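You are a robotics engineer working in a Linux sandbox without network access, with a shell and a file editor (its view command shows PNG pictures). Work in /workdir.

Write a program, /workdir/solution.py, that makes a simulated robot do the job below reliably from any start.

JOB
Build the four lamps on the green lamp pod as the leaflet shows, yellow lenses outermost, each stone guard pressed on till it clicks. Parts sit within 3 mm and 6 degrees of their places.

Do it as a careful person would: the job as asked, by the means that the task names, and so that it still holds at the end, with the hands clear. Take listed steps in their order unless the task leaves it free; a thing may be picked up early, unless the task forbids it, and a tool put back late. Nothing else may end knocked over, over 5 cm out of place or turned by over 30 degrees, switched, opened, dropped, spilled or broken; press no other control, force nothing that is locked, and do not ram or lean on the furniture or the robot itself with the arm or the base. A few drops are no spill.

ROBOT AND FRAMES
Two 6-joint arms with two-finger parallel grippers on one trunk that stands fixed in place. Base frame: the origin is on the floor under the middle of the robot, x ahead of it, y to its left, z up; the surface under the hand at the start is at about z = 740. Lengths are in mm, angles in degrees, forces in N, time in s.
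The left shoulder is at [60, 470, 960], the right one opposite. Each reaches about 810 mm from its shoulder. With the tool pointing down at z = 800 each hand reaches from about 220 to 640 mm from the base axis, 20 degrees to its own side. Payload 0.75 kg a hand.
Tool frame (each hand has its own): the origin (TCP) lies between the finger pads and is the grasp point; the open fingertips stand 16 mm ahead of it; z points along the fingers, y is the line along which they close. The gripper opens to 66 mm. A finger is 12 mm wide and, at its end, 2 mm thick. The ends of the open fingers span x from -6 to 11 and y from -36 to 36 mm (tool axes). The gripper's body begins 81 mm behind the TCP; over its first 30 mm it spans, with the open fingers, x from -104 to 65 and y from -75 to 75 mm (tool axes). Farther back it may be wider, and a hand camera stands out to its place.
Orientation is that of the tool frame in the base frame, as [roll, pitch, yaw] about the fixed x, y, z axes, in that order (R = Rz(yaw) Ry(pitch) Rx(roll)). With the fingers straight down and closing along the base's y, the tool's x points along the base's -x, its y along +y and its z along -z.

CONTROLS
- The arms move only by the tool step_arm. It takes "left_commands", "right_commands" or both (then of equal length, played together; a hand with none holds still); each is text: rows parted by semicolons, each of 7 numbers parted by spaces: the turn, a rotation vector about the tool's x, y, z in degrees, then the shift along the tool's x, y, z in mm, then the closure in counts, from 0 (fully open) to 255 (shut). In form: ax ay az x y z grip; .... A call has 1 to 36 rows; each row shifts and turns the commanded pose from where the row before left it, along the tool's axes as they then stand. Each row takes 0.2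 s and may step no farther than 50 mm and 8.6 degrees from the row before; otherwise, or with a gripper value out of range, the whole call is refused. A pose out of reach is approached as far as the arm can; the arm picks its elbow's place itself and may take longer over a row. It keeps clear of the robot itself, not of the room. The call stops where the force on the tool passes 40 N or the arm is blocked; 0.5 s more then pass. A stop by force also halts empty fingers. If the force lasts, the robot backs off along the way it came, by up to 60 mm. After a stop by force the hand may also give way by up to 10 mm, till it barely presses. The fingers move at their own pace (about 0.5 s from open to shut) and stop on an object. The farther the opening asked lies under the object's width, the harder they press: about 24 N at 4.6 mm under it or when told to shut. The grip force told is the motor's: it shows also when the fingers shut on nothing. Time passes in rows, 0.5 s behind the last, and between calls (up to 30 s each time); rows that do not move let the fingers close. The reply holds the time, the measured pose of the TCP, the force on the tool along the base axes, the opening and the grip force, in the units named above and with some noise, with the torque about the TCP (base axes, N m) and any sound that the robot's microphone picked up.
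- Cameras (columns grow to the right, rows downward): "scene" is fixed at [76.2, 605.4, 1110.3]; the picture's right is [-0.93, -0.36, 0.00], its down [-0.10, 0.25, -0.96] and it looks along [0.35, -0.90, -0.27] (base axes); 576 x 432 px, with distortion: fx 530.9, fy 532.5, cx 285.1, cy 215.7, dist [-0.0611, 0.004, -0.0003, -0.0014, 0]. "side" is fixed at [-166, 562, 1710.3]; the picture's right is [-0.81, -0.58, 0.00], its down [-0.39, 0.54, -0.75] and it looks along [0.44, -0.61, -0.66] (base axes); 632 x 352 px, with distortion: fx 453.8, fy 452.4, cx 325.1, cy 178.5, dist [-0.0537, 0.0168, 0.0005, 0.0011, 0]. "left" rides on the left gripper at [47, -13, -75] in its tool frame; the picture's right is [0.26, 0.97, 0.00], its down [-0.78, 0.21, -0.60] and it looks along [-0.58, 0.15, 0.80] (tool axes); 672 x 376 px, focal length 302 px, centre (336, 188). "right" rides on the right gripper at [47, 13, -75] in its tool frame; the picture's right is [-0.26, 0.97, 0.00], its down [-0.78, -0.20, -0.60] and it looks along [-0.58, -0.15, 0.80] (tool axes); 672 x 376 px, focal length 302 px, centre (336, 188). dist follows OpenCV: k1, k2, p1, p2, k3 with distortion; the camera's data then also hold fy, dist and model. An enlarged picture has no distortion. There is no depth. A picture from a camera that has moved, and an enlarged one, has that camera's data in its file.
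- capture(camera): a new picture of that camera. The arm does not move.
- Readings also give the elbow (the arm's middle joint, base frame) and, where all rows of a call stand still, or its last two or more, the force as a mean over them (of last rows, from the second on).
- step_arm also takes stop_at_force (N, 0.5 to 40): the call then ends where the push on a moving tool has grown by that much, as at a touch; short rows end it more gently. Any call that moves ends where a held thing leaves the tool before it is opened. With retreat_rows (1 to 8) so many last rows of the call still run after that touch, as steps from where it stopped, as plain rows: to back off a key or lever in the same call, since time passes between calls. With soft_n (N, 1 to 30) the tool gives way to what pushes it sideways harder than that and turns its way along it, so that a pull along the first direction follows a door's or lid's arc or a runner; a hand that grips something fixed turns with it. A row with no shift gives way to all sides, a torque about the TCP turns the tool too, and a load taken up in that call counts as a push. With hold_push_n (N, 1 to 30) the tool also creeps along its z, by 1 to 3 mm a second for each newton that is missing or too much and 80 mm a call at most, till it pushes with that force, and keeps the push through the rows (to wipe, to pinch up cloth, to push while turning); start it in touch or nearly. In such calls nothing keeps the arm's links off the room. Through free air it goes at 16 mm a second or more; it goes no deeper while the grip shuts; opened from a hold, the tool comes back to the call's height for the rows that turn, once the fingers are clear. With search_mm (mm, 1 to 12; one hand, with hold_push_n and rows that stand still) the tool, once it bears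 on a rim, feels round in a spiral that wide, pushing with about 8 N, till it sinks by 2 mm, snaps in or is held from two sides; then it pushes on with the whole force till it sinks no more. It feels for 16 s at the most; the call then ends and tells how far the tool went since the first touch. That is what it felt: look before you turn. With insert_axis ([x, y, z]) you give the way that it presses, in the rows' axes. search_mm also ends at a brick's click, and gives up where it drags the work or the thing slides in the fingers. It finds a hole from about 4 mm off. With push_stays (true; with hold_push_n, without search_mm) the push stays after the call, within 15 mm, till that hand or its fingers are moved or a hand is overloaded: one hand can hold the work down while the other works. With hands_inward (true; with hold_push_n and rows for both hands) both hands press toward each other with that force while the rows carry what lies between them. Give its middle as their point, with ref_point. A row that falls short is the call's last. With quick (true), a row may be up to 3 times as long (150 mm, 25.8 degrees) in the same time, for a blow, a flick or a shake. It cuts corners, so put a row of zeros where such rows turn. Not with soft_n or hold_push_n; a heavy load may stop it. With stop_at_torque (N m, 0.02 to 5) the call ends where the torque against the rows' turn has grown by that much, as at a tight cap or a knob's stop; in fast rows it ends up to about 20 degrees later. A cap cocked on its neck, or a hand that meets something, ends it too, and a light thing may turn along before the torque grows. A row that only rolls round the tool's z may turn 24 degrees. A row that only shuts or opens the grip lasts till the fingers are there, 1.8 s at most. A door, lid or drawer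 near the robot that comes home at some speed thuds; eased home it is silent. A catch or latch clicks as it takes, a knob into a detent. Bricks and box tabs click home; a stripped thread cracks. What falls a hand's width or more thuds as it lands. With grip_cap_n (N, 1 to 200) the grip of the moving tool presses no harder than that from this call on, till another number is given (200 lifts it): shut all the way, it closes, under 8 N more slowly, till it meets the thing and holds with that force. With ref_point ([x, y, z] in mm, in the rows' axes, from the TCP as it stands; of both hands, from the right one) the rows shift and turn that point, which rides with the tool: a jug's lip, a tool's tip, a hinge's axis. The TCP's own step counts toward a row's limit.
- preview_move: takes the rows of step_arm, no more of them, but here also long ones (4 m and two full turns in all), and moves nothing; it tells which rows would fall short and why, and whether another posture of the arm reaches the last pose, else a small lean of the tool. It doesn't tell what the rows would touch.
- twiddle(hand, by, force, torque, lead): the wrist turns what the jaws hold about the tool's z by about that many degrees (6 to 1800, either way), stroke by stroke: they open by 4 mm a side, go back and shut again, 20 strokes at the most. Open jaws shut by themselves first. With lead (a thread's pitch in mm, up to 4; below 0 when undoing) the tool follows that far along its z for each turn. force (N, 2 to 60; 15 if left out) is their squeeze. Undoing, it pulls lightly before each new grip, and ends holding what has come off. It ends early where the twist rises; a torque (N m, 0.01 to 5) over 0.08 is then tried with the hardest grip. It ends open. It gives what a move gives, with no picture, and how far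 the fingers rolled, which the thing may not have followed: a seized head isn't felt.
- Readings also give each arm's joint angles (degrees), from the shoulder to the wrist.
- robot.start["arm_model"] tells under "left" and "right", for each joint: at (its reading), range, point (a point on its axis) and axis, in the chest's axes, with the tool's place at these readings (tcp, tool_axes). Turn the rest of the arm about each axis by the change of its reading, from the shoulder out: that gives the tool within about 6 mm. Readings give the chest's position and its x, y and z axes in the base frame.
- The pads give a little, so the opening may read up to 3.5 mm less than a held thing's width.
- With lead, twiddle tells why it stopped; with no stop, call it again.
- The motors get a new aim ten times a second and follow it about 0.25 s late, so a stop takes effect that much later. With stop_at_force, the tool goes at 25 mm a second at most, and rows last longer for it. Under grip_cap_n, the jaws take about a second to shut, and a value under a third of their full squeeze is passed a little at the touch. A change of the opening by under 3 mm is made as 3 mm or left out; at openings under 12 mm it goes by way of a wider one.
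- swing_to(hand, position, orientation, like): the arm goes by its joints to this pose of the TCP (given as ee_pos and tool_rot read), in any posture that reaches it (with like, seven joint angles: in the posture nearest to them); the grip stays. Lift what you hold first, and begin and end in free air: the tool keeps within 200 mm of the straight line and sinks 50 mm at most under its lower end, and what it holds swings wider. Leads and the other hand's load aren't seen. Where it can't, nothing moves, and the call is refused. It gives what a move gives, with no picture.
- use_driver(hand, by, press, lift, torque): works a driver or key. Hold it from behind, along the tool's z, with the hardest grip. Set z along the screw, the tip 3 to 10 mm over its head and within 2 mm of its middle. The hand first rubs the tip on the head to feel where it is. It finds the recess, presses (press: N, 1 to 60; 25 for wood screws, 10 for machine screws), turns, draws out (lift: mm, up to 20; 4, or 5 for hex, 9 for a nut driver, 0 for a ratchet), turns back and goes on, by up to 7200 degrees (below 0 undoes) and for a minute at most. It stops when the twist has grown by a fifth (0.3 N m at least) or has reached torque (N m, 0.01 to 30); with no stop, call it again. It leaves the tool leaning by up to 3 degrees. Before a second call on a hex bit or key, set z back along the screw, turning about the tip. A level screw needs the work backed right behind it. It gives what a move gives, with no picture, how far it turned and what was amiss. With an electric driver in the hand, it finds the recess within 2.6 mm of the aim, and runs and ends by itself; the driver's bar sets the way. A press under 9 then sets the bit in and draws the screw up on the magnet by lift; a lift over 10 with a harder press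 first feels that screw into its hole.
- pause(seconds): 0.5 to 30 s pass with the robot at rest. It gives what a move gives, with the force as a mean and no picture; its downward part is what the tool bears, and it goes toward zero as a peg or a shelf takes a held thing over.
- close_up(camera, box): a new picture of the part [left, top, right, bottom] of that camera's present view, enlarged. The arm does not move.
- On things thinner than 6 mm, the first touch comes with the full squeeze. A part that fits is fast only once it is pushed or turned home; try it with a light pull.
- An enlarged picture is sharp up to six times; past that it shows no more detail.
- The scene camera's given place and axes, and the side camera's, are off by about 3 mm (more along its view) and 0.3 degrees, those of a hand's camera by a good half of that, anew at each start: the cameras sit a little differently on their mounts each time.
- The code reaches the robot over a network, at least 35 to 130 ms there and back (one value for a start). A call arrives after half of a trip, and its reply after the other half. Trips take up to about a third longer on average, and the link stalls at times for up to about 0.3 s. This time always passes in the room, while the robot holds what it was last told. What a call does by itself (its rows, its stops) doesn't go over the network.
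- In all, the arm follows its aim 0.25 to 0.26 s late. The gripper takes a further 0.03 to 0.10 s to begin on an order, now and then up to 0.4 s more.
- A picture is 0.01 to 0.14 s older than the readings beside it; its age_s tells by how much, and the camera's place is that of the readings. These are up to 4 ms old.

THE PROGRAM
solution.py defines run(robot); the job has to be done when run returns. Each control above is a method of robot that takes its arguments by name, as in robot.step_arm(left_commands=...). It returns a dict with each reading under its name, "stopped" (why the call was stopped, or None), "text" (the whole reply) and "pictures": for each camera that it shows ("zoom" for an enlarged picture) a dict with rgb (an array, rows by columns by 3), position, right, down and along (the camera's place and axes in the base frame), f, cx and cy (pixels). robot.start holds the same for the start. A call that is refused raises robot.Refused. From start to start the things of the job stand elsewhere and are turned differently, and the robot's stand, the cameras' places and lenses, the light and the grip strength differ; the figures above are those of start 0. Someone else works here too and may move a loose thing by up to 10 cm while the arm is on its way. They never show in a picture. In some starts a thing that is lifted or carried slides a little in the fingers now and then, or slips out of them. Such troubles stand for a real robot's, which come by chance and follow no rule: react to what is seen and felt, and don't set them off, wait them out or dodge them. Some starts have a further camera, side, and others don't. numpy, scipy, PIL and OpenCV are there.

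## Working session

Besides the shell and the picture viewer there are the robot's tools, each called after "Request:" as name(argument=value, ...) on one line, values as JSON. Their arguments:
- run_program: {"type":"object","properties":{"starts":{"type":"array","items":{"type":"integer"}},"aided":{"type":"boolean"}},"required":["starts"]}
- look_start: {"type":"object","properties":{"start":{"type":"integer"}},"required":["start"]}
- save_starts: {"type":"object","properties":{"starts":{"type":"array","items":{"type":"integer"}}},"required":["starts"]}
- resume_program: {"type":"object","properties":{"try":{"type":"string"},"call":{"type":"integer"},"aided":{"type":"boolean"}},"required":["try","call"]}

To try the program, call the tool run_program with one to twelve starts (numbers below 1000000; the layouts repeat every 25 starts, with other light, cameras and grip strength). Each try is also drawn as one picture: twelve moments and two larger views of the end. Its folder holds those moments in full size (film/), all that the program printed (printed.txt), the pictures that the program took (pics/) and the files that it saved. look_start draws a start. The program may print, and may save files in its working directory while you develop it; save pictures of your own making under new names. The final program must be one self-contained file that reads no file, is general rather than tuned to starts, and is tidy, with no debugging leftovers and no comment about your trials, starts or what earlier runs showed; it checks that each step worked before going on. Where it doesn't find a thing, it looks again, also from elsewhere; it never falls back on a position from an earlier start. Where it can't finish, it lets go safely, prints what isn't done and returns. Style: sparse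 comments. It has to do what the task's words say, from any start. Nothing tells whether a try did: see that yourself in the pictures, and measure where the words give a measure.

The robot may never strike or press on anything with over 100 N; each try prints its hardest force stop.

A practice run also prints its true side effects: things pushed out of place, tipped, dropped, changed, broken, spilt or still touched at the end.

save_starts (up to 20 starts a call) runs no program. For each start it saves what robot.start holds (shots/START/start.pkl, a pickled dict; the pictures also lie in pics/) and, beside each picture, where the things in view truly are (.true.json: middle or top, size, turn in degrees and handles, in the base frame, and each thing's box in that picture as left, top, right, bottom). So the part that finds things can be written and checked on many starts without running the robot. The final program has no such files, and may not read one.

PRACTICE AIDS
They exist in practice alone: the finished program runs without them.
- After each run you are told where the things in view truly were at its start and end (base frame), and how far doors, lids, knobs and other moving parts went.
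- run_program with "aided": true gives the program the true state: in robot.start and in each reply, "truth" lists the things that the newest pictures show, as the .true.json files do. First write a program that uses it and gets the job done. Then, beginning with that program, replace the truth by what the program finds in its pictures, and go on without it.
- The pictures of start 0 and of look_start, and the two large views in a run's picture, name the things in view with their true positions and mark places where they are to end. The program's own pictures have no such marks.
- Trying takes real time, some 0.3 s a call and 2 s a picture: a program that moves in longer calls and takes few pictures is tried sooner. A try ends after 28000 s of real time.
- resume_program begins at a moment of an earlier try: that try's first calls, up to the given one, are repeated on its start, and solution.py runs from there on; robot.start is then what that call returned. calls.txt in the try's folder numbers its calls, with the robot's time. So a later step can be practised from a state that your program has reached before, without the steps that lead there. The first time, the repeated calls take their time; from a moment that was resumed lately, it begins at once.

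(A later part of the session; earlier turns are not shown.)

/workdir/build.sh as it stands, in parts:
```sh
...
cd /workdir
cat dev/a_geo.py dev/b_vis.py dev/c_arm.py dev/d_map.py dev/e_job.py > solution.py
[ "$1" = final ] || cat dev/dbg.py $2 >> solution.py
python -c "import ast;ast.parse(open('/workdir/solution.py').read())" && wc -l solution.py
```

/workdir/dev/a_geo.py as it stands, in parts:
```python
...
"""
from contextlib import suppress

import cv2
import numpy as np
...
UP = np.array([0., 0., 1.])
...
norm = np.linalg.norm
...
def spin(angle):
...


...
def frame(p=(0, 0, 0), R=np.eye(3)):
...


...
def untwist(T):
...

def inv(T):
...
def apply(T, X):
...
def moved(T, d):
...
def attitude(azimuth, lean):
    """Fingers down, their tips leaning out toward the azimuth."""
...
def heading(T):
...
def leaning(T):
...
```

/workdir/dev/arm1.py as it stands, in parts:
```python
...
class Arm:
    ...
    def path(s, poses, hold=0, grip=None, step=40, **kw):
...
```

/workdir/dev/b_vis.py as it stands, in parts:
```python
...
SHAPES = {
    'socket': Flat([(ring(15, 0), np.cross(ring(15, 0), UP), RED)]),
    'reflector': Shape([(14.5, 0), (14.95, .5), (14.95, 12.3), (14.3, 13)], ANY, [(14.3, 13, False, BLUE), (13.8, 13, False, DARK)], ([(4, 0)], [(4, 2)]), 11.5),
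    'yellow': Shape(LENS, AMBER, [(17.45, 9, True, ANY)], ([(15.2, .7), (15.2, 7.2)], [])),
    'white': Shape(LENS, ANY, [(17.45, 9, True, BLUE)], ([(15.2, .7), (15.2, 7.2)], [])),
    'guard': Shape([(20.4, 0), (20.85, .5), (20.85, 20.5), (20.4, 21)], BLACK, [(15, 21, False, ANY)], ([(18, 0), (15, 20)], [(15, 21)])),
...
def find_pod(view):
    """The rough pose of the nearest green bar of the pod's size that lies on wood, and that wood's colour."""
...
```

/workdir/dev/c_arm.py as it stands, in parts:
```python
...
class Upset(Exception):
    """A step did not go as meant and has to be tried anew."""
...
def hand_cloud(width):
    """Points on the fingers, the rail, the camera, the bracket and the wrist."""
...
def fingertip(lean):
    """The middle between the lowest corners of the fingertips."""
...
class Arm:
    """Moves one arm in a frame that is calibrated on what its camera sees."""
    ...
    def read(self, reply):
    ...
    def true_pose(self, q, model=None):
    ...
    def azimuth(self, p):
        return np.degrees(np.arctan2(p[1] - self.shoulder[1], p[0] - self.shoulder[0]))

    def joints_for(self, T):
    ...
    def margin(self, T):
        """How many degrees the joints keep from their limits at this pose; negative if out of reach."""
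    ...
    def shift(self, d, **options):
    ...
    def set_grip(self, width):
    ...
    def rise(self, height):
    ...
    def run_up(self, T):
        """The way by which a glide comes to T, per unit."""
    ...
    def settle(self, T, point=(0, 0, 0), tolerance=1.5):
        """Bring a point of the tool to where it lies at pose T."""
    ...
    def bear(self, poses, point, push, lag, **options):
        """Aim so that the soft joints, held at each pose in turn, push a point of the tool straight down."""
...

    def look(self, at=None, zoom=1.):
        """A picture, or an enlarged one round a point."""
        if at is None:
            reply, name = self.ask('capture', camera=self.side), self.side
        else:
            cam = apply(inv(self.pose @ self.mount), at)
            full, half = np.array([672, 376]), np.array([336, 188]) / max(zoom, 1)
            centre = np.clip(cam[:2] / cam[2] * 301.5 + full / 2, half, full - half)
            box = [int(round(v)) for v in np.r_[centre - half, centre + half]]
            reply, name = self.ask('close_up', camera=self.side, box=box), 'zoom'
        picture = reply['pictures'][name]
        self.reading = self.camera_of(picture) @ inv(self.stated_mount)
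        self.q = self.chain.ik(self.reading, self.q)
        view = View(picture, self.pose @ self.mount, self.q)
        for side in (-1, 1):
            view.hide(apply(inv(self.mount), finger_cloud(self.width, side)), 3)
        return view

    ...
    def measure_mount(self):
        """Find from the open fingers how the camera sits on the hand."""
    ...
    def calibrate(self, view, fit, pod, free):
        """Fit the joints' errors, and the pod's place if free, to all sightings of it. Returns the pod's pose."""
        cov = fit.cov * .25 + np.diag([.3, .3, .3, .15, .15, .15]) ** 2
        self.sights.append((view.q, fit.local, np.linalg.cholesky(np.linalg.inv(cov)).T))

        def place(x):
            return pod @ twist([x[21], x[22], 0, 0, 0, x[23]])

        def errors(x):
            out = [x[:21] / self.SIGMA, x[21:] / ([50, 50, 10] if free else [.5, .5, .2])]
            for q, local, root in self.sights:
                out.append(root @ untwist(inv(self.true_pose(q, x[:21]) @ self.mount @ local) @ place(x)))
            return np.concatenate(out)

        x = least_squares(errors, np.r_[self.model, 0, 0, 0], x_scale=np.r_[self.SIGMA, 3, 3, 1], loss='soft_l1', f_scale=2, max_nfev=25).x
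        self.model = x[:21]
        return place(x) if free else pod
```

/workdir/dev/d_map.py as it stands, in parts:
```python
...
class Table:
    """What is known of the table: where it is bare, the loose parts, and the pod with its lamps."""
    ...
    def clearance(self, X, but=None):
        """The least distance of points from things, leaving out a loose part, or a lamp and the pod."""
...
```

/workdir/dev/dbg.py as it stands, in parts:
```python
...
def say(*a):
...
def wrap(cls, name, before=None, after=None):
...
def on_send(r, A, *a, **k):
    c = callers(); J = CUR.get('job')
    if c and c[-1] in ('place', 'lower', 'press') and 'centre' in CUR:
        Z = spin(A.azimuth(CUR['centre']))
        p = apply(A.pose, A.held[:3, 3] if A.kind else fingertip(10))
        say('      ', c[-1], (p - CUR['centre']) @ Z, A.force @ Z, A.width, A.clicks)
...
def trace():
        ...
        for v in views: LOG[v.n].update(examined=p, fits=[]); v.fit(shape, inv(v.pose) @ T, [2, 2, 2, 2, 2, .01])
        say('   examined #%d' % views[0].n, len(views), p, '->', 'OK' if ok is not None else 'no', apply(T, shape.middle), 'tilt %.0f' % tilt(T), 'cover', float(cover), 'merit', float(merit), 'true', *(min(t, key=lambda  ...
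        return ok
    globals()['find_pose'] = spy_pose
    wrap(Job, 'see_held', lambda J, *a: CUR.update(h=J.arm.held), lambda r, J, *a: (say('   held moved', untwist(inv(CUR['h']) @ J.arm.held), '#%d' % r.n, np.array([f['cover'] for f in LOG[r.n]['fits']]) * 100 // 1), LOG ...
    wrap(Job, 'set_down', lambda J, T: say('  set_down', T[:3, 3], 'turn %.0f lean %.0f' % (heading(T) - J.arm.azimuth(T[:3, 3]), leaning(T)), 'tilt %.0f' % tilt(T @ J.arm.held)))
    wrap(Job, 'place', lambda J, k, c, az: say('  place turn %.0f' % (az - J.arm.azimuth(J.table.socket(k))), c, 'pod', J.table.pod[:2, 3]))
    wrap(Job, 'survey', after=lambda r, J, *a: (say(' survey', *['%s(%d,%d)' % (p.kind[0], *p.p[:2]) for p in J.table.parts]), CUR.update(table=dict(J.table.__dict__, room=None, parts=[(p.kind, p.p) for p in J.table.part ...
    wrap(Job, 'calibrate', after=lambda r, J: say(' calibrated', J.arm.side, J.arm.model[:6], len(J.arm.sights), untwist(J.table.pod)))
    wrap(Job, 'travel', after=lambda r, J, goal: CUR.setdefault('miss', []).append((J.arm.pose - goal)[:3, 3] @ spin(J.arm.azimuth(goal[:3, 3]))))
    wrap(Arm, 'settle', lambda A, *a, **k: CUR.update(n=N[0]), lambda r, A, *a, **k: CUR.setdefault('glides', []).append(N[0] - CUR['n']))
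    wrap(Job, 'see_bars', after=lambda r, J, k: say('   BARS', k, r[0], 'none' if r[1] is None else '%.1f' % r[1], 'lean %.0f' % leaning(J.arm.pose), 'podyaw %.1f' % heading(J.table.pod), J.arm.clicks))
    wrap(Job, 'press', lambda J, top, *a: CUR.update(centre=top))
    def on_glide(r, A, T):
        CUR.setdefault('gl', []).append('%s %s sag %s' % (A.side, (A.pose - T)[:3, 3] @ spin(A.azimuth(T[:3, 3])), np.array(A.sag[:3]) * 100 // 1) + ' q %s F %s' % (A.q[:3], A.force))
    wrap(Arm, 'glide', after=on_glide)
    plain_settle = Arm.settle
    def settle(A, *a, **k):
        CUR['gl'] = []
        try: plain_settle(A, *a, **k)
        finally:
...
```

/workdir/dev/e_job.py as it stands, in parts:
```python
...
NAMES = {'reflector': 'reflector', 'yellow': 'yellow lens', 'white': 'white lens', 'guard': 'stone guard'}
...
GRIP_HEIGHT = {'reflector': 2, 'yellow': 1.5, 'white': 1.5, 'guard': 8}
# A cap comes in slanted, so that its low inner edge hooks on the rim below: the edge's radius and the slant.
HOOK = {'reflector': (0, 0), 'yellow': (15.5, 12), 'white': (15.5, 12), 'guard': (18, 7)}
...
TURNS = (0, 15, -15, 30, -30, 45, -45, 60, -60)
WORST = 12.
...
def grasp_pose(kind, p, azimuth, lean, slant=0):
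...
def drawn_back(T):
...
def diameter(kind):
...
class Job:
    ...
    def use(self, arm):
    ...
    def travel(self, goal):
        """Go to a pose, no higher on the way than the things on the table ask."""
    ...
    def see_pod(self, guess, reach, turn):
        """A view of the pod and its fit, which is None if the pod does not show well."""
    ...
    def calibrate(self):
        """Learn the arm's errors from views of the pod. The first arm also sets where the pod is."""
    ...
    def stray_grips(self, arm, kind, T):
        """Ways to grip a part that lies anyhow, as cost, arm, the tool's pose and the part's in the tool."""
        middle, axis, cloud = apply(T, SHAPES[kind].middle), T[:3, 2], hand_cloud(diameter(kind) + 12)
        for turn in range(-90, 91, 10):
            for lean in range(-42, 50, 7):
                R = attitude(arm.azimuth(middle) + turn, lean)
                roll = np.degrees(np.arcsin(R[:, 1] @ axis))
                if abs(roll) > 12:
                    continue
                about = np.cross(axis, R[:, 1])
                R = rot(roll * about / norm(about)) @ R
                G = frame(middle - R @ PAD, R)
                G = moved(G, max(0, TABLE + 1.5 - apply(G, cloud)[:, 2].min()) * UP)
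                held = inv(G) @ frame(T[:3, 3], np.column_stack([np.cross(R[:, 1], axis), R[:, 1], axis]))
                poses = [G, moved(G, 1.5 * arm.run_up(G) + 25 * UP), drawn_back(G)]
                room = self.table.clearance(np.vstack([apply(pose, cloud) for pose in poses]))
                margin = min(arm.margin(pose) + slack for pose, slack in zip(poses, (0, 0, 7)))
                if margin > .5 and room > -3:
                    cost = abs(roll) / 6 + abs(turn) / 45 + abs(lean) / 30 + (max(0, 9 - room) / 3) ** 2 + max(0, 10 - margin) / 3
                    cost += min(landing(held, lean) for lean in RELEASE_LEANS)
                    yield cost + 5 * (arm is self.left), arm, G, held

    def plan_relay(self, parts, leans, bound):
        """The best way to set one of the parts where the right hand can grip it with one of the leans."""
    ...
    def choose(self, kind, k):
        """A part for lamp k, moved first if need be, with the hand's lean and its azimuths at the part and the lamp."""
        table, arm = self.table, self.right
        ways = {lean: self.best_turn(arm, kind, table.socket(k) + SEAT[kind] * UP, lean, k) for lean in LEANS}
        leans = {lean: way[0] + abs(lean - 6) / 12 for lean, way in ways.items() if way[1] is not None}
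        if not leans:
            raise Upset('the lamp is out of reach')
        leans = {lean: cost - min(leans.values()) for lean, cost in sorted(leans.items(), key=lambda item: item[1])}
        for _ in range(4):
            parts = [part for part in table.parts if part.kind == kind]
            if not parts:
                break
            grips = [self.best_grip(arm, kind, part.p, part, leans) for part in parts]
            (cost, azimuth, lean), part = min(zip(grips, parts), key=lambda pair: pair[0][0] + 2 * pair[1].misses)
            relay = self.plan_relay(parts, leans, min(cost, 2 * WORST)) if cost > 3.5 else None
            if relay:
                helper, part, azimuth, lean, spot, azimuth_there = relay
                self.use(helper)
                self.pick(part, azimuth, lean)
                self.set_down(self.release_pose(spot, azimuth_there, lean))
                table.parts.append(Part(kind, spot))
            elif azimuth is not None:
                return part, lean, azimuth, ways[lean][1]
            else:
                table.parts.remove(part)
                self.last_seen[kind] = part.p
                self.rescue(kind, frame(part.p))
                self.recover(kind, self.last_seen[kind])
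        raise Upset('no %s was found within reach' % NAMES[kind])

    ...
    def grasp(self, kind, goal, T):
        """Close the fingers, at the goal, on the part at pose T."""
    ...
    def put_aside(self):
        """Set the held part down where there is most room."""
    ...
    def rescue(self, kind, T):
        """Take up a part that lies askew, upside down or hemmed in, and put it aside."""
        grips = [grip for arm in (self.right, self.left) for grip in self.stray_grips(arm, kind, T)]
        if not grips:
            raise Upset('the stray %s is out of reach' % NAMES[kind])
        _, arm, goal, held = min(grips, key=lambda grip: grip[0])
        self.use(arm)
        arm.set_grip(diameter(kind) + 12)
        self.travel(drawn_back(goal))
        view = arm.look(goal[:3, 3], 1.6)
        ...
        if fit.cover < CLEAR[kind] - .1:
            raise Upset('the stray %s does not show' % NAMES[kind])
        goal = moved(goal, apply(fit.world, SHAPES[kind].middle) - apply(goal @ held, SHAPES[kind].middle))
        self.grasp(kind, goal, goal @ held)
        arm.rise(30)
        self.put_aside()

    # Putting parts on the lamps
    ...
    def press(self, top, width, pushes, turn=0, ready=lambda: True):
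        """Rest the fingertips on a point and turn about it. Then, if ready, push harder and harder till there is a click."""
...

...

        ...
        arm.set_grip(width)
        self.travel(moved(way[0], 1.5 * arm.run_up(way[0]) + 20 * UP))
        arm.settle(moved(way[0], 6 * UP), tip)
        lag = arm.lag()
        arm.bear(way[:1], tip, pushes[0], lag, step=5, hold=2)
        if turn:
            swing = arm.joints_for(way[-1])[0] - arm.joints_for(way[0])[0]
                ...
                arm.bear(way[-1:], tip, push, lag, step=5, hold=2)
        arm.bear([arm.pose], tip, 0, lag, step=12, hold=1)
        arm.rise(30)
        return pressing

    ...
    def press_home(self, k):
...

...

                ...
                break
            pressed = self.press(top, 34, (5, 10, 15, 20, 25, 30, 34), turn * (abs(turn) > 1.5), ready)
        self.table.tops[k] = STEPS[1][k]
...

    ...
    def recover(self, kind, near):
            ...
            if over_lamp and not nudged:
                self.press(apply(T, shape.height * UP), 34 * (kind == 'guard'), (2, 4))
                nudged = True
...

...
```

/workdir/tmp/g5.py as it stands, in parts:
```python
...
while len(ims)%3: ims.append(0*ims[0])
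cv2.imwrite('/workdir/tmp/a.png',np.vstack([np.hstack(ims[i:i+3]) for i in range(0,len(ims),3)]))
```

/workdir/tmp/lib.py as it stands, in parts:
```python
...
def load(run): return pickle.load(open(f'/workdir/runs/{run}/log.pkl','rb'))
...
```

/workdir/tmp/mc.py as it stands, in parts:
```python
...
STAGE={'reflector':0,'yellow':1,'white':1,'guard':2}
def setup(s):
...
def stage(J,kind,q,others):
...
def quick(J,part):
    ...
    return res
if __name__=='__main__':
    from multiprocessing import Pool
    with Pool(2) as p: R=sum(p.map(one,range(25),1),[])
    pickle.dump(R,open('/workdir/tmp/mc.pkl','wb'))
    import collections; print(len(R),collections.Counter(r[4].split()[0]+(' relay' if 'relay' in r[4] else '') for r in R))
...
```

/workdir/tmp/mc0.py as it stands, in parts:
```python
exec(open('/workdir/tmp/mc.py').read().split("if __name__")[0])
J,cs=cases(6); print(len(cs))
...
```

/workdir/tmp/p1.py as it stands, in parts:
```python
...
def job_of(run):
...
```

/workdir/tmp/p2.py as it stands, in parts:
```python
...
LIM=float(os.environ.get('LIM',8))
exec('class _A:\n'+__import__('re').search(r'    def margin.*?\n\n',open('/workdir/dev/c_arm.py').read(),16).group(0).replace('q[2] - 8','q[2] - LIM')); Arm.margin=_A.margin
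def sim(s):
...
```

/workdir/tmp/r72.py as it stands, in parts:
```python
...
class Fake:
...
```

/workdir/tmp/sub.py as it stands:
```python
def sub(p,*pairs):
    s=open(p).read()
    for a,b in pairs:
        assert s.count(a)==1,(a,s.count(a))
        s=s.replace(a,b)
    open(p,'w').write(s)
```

```bash
cd /workdir && cat > tmp/r72c.py <<'E'
exec(open('/workdir/tmp/r72.py').read().split("for names in")[0])
names=['259_left','260_left','261_zoom','263_zoom','265_zoom','267_zoom','269_zoom','272_zoom']
S0=Arm.SIGMA.copy(); sh=np.array([60,-470,0.])
for wide in (1,20):
  Arm.SIGMA=S0.copy(); Arm.SIGMA[12:14]=wide
  for a in (-2,-1,0,1,2):
    R=Fake(names); J=Job(R); A=J.arm=J.left; A.q=np.array([45,20,70,0,70,0.]); A.width=65.9
    pod=frame(sh,spin(a))@frame(-sh)@frame([570,-151,760]); J.table=Table(pod); J.table.tops=['reflector','white','white','yellow']
    A.measure_mount(); guess,wood=find_pod(A.look()); view,fit=J.see_pod(guess,18,4); A.calibrate(view,fit,pod,False); out=[]
    for _ in range(5):
        view,fit=J.see_pod(pod,18,0); out.append(fit and round(norm((inv(pod)@fit.world)[:3,3]),1))
        if fit: A.calibrate(view,fit,pod,False)
    T=grasp_pose('yellow',apply(frame(sh,spin(a))@frame(-sh),[536,50,740]),-40,20)
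    print(wide,a,[float(x) if x else x for x in out],A.model[:6],A.model[12:15],'q',A.joints_for(T))
E
python tmp/r72c.py
```

```text
1 -2 [25.9, 5.5, 3.9, 3.2, 0.1] [ 1.3  1.9 -0.7 -0.9 -1.9  3. ] [13.2 -2.1 15.6] q [41.6 61.4 49.  -0.6 50.5  0.3]
1 -1 [14.1, 2.9, 2.0, 2.3, 0.2] [ 0.7  1.5 -0.4 -0.9 -1.9  3.1] [ 2.8 -1.2 14.1] q [41.5 61.  49.9 -0.2 49.9 -0.6]
1 0 [3.8, 0.3, 0.9, 2.3, 0.5] [ 0.3  0.2  0.7 -0.9 -1.6  3.1] [0.  0.1 8. ] q [41.6 60.  52.3 -0.1 48.3 -0.9]
1 1 [11.4, 3.3, 2.9, 3.3, 0.8] [ 0.  -1.1  1.8 -0.9 -1.4  3.2] [-2.2  1.   2.4] q [41.6 59.3 54.3 -0.1 47.  -1.2]
1 2 [23.9, 5.7, 4.5, 4.3, 0.8] [-0.1 -1.8  2.5 -0.9 -1.4  3.2] [-6.9  1.5  0.2] q [41.6 59.  55.4  0.1 46.3 -1.6]
20 -2 [16.5, 0.8, 1.4, 2.4, 0.5] [ 2.3  0.2  0.6 -0.9 -1.6  3.1] [32.6 -0.2  8.2] q [41.8 60.1 52.2 -1.2 48.5  2. ]
20 -1 [11.8, 0.9, 1.4, 2.4, 0.5] [ 1.3  0.2  0.6 -0.9 -1.6  3.1] [16.5  0.4  8.2] q [41.7 60.1 52.3 -0.7 48.4  0.6]
20 0 [7.2, 1.1, 1.5, 2.4, 0.6] [ 0.3  0.2  0.6 -0.9 -1.6  3.1] [0.5 0.7 8.1] q [41.6 60.  52.4 -0.2 48.3 -0.8]
20 1 [4.8, 1.4, 1.5, 2.4, 0.6] [-0.6  0.2  0.6 -0.9 -1.6  3.1] [-15.6   0.8   8. ] q [41.5 60.  52.4  0.3 48.3 -2.2]
20 2 [7.4, 1.6, 1.5, 2.4, 0.6] [-1.6  0.2  0.7 -0.9 -1.6  3.1] [-31.7   0.6   8. ] q [41.4 60.  52.5  0.8 48.2 -3.6]
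```

```bash
cd /workdir && sed -e 's/for wide in (1,20)/for wide in ((25,1),(25,3))/' tmp/r72c.py > tmp/r72d.py && python tmp/r72d.py
```

```text
(25, 1) -2 [10.6, 0.8, 1.2, 2.4, 0.5] [ 2.3  0.2  0.6 -0.9 -1.6  3.1] [32.9 -0.   8.2] q [41.8 60.1 52.2 -1.2 48.4  2. ]
(25, 1) -1 [7.2, 0.9, 1.3, 2.4, 0.5] [ 1.3  0.2  0.7 -0.9 -1.6  3.1] [16.4  0.1  8. ] q [41.7 60.1 52.3 -0.7 48.4  0.5]
(25, 1) 0 [4.3, 1.1, 1.3, 2.4, 0.5] [ 0.3  0.2  0.7 -0.9 -1.6  3.1] [0.1 0.1 7.9] q [41.6 60.  52.3 -0.2 48.3 -0.9]
(25, 1) 1 [3.8, 1.3, 1.4, 2.4, 0.5] [-0.7  0.2  0.7 -0.9 -1.6  3.1] [-16.    0.1   7.9] q [41.5 60.  52.4  0.4 48.3 -2.3]
(25, 1) 2 [6.2, 1.5, 1.4, 2.4, 0.6] [-1.6  0.2  0.7 -0.9 -1.6  3.1] [-32.1   0.1   7.9] q [41.4 60.  52.4  0.9 48.2 -3.6]
(25, 3) -2 [10.8, 0.8, 1.3, 2.4, 0.5] [ 2.3  0.2  0.6 -0.9 -1.6  3.1] [32.9 -0.   8.2] q [41.8 60.1 52.2 -1.2 48.4  2. ]
(25, 3) -1 [7.4, 0.9, 1.4, 2.4, 0.5] [ 1.3  0.2  0.7 -0.9 -1.6  3.1] [16.5  0.3  8.1] q [41.7 60.1 52.3 -0.7 48.4  0.6]
(25, 3) 0 [4.4, 1.1, 1.4, 2.4, 0.5] [ 0.3  0.2  0.7 -0.9 -1.6  3.1] [0.3 0.4 8. ] q [41.6 60.  52.3 -0.2 48.3 -0.8]
(25, 3) 1 [3.8, 1.3, 1.4, 2.4, 0.6] [-0.7  0.2  0.7 -0.9 -1.6  3.1] [-15.9   0.4   8. ] q [41.5 60.  52.4  0.4 48.3 -2.2]
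(25, 3) 2 [6.2, 1.5, 1.4, 2.4, 0.6] [-1.6  0.2  0.7 -0.9 -1.6  3.1] [-32.    0.3   7.9] q [41.4 60.  52.4  0.9 48.2 -3.6]
```

```bash
cd /workdir && cat > tmp/mc1.py <<'E'
exec(open('/workdir/tmp/mc.py').read().split("if __name__")[0])
R=pickle.load(open('/workdir/tmp/mc.pkl','rb')); ims=[]
for s in (6,7,11,12,19,22):
    J,ps=setup(s); t=J.table
    im=cv2.cvtColor(cv2.resize(t.bare.astype(np.uint8)*170+40,None,fx=2,fy=2,interpolation=0),cv2.COLOR_GRAY2BGR)
    uv=lambda p:(int((p[1]-t.origin[1])/2.5),int((p[0]-t.origin[0])/2.5))
    for r in R:
        if r[0]==s and r[4] in('NONE','rescue'): cv2.circle(im,uv(r[2]),7,(0,0,255) if r[4]=='NONE' else (0,160,0),1)
    cv2.rectangle(im,uv(t.pod[:3,3]-[25,109,0]),uv(t.pod[:3,3]+[25,109,0]),(255,0,0),1); cv2.putText(im,str(s),(5,25),0,.7,(0,255,255),2)
    ims.append(np.pad(im,((0,340-len(im)),(0,0),(0,0)))[:310,:420])
cv2.imwrite('/workdir/tmp/a.png',np.vstack([np.hstack(ims[:3]),np.hstack(ims[3:])]))
E
python tmp/mc1.py
```

```text
(no output)
```

View /workdir/tmp/a.png

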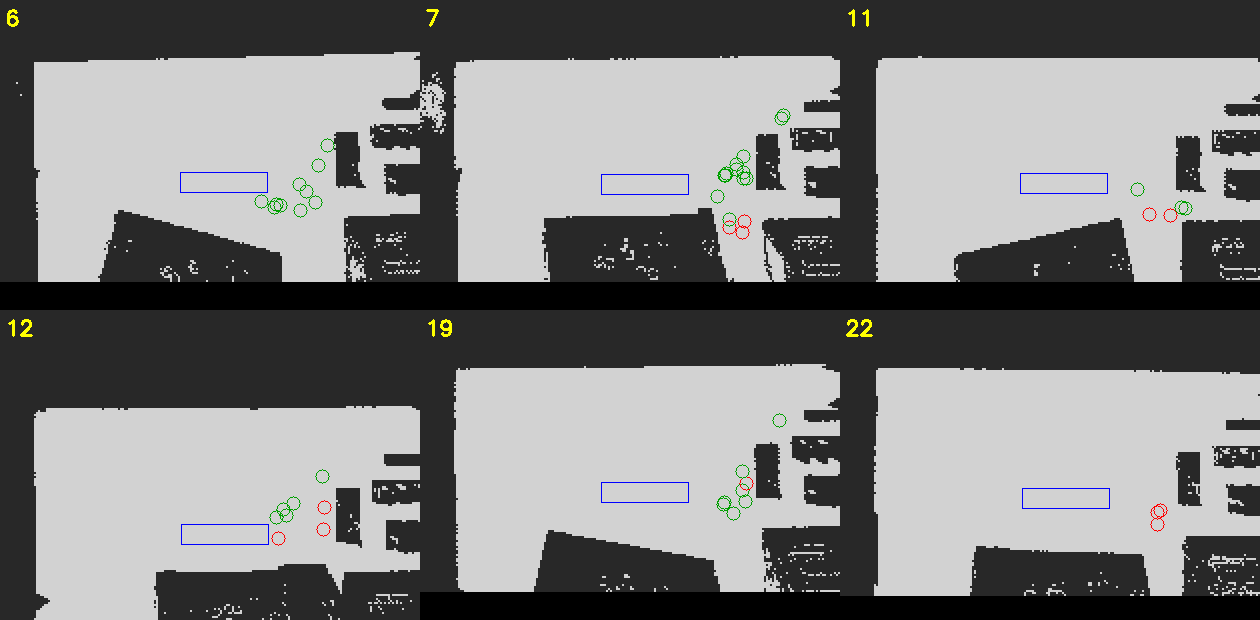

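```bash
cd /workdir && python - <<'E'
import sys; sys.path.insert(0,'tmp')
from sub import sub
sub('dev/c_arm.py',
("""        return np.degrees(np.arctan2(p[1] - self.shoulder[1], p[0] - self.shoulder[0]))
""","""        x, y, _ = p - self.shoulder - self.model[12:15]
        return np.degrees(np.arctan2(y, x))
"""),
("""        self.sights.append((view.q, fit.local, np.linalg.cholesky(np.linalg.inv(cov)).T))
""","""        self.sights.append((view.q, fit.local, np.linalg.cholesky(np.linalg.inv(cov)).T))
        # The frame is the first arm's, turned a little about its shoulder, which shifts the second arm along x.
        sigma = self.SIGMA.copy()
        sigma[12] = 1 if free else 25
"""),
("x[:21] / self.SIGMA,","x[:21] / sigma,"),
("x_scale=np.r_[self.SIGMA, 3, 3, 1]","x_scale=np.r_[sigma, 3, 3, 1]"),
("""    def look(self, at=None, zoom=1.):""","""    def lift_off(self, point, lag):
        self.bear([self.pose], point, 0, lag, step=12, hold=1)
        self.rise(30)

    def look(self, at=None, zoom=1.):"""))
sub('dev/e_job.py',
("""# A cap comes in slanted""","""# The opening with which the fingertips rest on a part.
REST_WIDTH = {'reflector': 18, 'yellow': 16, 'white': 16, 'guard': 34}
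# A cap comes in slanted"""),
("""        \"\"\"Ways to grip a part that lies anyhow, as cost, arm, the tool's pose and the part's in the tool.\"\"\"""",
 """        \"\"\"Ways to grip a part that lies anyhow, as cost, arm, the tool's pose, the part's in the tool, and no drag.\"\"\""""),
("""                    yield cost + 5 * (arm is self.left), arm, G, held
""","""                    yield cost + 5 * (arm is self.left), arm, G, held, None

    def stray_drags(self, arm, kind, T):
        \"\"\"Ways to drag a part to a handier place with the fingertips on its top, told like the grips.\"\"\"
        table, body, cloud = self.table, apply(T, SHAPES[kind].cloud), hand_cloud(REST_WIDTH[kind])
        top = np.r_[body[:, :2].mean(0), body[:, 2].max()] - spin(arm.azimuth(T[:3, 3])) @ [5 * (kind != 'guard'), 0, 0]

        def trouble(d):
            room = table.clearance(body[::8] + d)
            return np.inf if room < min(0, table.clearance(body[::8])) else norm((top + d - arm.shoulder)[:2]) - 2 * min(room, 40)

        drags = []
        for direction in range(0, 360, 20):
            way = [spin(direction) @ [length, 0, 0] for length in range(10, 71, 10)]
            drags += [(trouble(d), d) for d in takewhile(lambda d: trouble(d) < np.inf, way) if trouble(d) < trouble(0) - 15]
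        for lean, turn in product(range(0, 57, 4), TURNS):
            R = attitude(arm.azimuth(top) + turn, lean)
            G = frame(top - R @ fingertip(lean), R)

            def free(*poses):
                return all(table.clearance(apply(pose, cloud)) > 0 and arm.margin(pose) > 1 for pose in poses)

            if free(G, drawn_back(G)):
                for cost, d in sorted(drags, key=lambda drag: drag[0]):
                    if free(moved(G, d), moved(G, d / 2)):
                        yield cost + abs(turn) / 4 + 4 * max(0, 5 - arm.margin(G)), arm, G, inv(G) @ T, d
                        break
"""),
("""            relay = self.plan_relay(parts, leans, min(cost, 2 * WORST)) if cost > 3.5 else None
            if relay:
""","""            relay = self.plan_relay(parts, leans, min(cost, 2 * WORST)) if cost > 3.5 else None
            if relay and relay[0] not in self.calibrated:
                self.use(relay[0])
            elif relay:
"""),
("""        for _ in range(4):
            parts = [part""","""        for _ in range(5):
            parts = [part"""),
("""        \"\"\"Take up a part that lies askew, upside down or hemmed in, and put it aside.\"\"\"
        grips = [grip for arm in (self.right, self.left) for grip in self.stray_grips(arm, kind, T)]
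        if not grips:
            raise Upset('the stray %s is out of reach' % NAMES[kind])
        _, arm, goal, held = min(grips, key=lambda grip: grip[0])
        self.use(arm)
        arm.set_grip(diameter(kind) + 12)
""","""        \"\"\"Put aside a part that lies askew, upside down or hemmed in, or drag it closer if no grip reaches it.\"\"\"
        arms = self.right, self.left
        ways = [way for arm in arms for way in self.stray_grips(arm, kind, T)] or [way for arm in arms for way in self.stray_drags(arm, kind, T)]
        _, arm, goal, held, drag = min(ways, key=lambda way: way[0], default=(0, self.left, None, None, None))
        if arm not in self.calibrated:
            self.use(arm)
            return self.rescue(kind, T)
        if not ways:
            raise Upset('the stray %s is out of reach' % NAMES[kind])
        self.use(arm)
        arm.set_grip(diameter(kind) + 12 if drag is None else REST_WIDTH[kind])
"""),
("""        self.grasp(kind, goal, goal @ held)
        arm.rise(30)
        self.put_aside()
""","""        if drag is not None:
            self.last_seen[kind] = fit.p + drag
            return self.drag(goal, drag)
        self.grasp(kind, goal, goal @ held)
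        arm.rise(30)
        self.put_aside()

    def rest_on(self, T, tip, push):
        \"\"\"Set the fingertips down at pose T with a push. Returns how far the joints trailed their aims before the touch.\"\"\"
        arm = self.arm
        self.travel(moved(T, 1.5 * arm.run_up(T) + 20 * UP))
        arm.settle(moved(T, 6 * UP), tip)
        lag = arm.lag()
        arm.bear([T], tip, push, lag, step=5, hold=2)
        return lag

    def drag(self, T, d):
        arm, tip = self.arm, fingertip(leaning(T))
        lag = self.rest_on(T, tip, 5)
        for share in np.linspace(0, 1, 1 + int(norm(d) / 5))[1:]:
            arm.shift(np.clip(apply(T, tip) + share * d - apply(arm.pose, tip), -12, 12) * [1, 1, 0], step=5, hold=1)
        arm.lift_off(tip, lag)
"""),
("""        self.travel(moved(way[0], 1.5 * arm.run_up(way[0]) + 20 * UP))
        arm.settle(moved(way[0], 6 * UP), tip)
        lag = arm.lag()
        arm.bear(way[:1], tip, pushes[0], lag, step=5, hold=2)
""","""        lag = self.rest_on(way[0], tip, pushes[0])
"""),
("""        arm.bear([arm.pose], tip, 0, lag, step=12, hold=1)
        arm.rise(30)
        return pressing""","""        arm.lift_off(tip, lag)
        return pressing"""),
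("pressed = self.press(top, 34, (5,","pressed = self.press(top, REST_WIDTH['guard'], (5,"),
("34 * (kind == 'guard'), (2, 4))","REST_WIDTH[kind] * (kind == 'guard'), (2, 4))"))
sub('dev/a_geo.py',("from contextlib import suppress\n","from contextlib import suppress\nfrom itertools import product, takewhile\n"))
sub('dev/dbg.py',("c[-1] in ('place', 'lower', 'press') and","c[-1] in ('place', 'lower', 'press', 'rest_on', 'drag') and"),
("    wrap(Job, 'press',","    wrap(Job, 'drag', lambda J, T, d: (CUR.update(centre=apply(T, fingertip(leaning(T)))), say('  DRAG', J.arm.side, T[:3, 3], 'turn %.0f lean %.0f' % (heading(T) - J.arm.azimuth(T[:3, 3]), leaning(T)), d @ spin(J.arm.azimuth(T[:3, 3])), 'call', N[0])))\n    wrap(Job, 'press',"),
("fingertip(10))","fingertip(leaning(A.pose)))"),
("J.arm.model[:6], len","J.arm.model[:6], J.arm.model[12:15], len"))
E
grep -n "azimuth(" dev/*_*.py | grep -v "\[:3, 3\])\|(p)\|(spot)\|(top)\|(target)\|(middle)\|(seat)" | cut -c1-160
cat > tmp/mc2.py <<'E'
exec(open('/workdir/tmp/mc.py').read().split("if __name__")[0])
R=[r for r in pickle.load(open('/workdir/tmp/mc.pkl','rb')) if r[4]=='NONE']+[(6,'yellow',np.array([622,0,740.])),(6,'guard',np.array([630,-5,740.])),(6,'reflector',np.array([630,-5,740.])),(6,'yellow',np.array([640,-20,740.]))]
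def f(r):
    s,kind,q=r[:3]; J,ps=setup(s); others=[(k,x) for k,x in ps if STAGE[k]>STAGE[kind]]
    part=stage(J,kind,q,others); J.table.parts.remove(part); t0=time.time()
    W=[w for a in (J.right,J.left) for w in J.stray_drags(a,kind,frame(q))]; dt=time.time()-t0
    if not W: return '%d %s %s none'%(s,kind,q[:2])
    c,arm,G,h,d=min(W,key=lambda w:w[0]); part=stage(J,kind,q+d,others)
    return '%d %s %s %s lean %.0f turn %.0f d %s (radial %s) margin %.1f -> %s  t%.0f'%(s,kind,q[:2],arm.side,leaning(G),heading(G)-arm.azimuth(q),d[:2],(d@spin(arm.azimuth(q)))[:2],arm.margin(G),quick(J,part),dt)
if __name__=='__main__':
    from multiprocessing import Pool
    with Pool(2) as p:
        for x in p.imap(f,R): print(x,flush=True)
E
OMP_NUM_THREADS=1 timeout 500 python tmp/mc2.py
```

```text
dev/c_arm.py:87:    def azimuth(self, p):
7 yellow [654.6 100.2] none
7 yellow [668.8  64.4] none
7 yellow [681.1  97.2] none
11 reflector [636.5  49.7] left lean 48 turn 30 d [-70.   0.] (radial [-56.6 -41.3]) margin 1.4 -> rescue  t2
11 reflector [638.  102.9] left lean 28 turn 0 d [-53.6 -45. ] (radial [-21.1 -66.7]) margin 4.5 -> rescue  t1
12 yellow [671.2 -17.1] none
12 yellow [648.3  94.9] none
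12 yellow [594.5  97.2] none
19 reflector [533.4 103.6] left lean 4 turn -45 d [-65.8 -23.9] (radial [-37.4 -59.2]) margin 5.7 -> direct  t1
22 yellow [636.  61.] left lean 48 turn 30 d [-65.8 -23.9] (radial [-39.8 -57.6]) margin 3.4 -> rescue  t2
22 yellow [607.2  61.2] left lean 28 turn 0 d [-65.8 -23.9] (radial [-38.4 -58.5]) margin 4.9 -> direct  t2
22 yellow [602.2  70. ] left lean 28 turn -0 d [-65.8 -23.9] (radial [-38.7 -58.3]) margin 7.9 -> rescue  t2
6 yellow [622.   0.] left lean 44 turn 0 d [-30.6  25.7] (radial [-40.    0.1]) margin 1.2 -> rescue  t2
6 guard [630.  -5.] none
6 reflector [630.  -5.] none
6 yellow [640. -20.] none
```

```bash
cd /workdir && cat > tmp/p5.py <<'E'
exec(open('/workdir/tmp/p1.py').read().split("if __name__")[0])
J=job_of('043_start1081'); A=J.right
for z in (12,21):
  for lean in (36,40,44,48,52,56,60,64):
    best=None
    for r in range(700,800,2):
        p=np.r_[A.shoulder[:2]+r*np.array([np.cos(.6),np.sin(.6)]),740+z]; R=attitude(A.azimuth(p),lean); T=frame(p-R@fingertip(lean),R); q=A.joints_for(T)
        if q[1]<69.3 and q[2]>15 and norm(untwist(inv(T)@A.true_pose(q)))<.5: best=r,q[[1,2,4]],A.joints_for(drawn_back(T))[[1,2,4]]
    print(z,lean,best,'lowest',(apply(T,hand_cloud(18))[hand_cloud(18)[:,2]<-20][:,2].min()-740).round())
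E
python tmp/p5.py
```

```text
12 36 (710, array([68.9, 36.8, 38.4]), array([54.5, 57. , 32.5])) lowest 39.0
12 40 (720, array([69.1, 38.2, 32.8]), array([54.3, 59.6, 26.1])) lowest 37.0
12 44 (728, array([68.9, 40.4, 26.7]), array([54.2, 62.5, 19.4])) lowest 33.0
12 48 (736, array([69.3, 41.8, 20.9]), array([54.5, 64.7, 12.8])) lowest 26.0
12 52 (740, array([68.8, 45.2, 14.1]), array([54.5, 67.9,  5.7])) lowest 19.0
12 56 (744, array([68.9, 47.5,  7.7]), array([54.9, 70.4, -1.3])) lowest 12.0
12 60 (746, array([68.9, 50.2,  1. ]), array([55.5, 72.9, -8.4])) lowest 5.0
12 64 (746, array([68.9, 53. , -5.8]), array([ 56.2,  75.5, -15.6])) lowest -2.0
21 36 (712, array([68.7, 35.3, 40. ]), array([54.1, 55.9, 34. ])) lowest 48.0
21 40 (722, array([68.8, 36.9, 34.3]), array([53.9, 58.6, 27.5])) lowest 46.0
21 44 (730, array([68.5, 39.4, 28.1]), array([53.7, 61.6, 20.7])) lowest 42.0
21 48 (738, array([68.8, 41. , 22.3]), array([53.9, 64. , 14.2])) lowest 35.0
21 52 (744, array([68.8, 43.2, 16. ]), array([54.2, 66.5,  7.4])) lowest 28.0
21 56 (748, array([68.8, 45.8,  9.5]), array([54.5, 69.2,  0.4])) lowest 21.0
21 60 (752, array([69.2, 47.5,  3.4]), array([55.3, 71.1, -6.4])) lowest 14.0
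21 64 (752, array([69. , 50.7, -3.7]), array([ 55.9,  73.8, -13.7])) lowest 7.0
```

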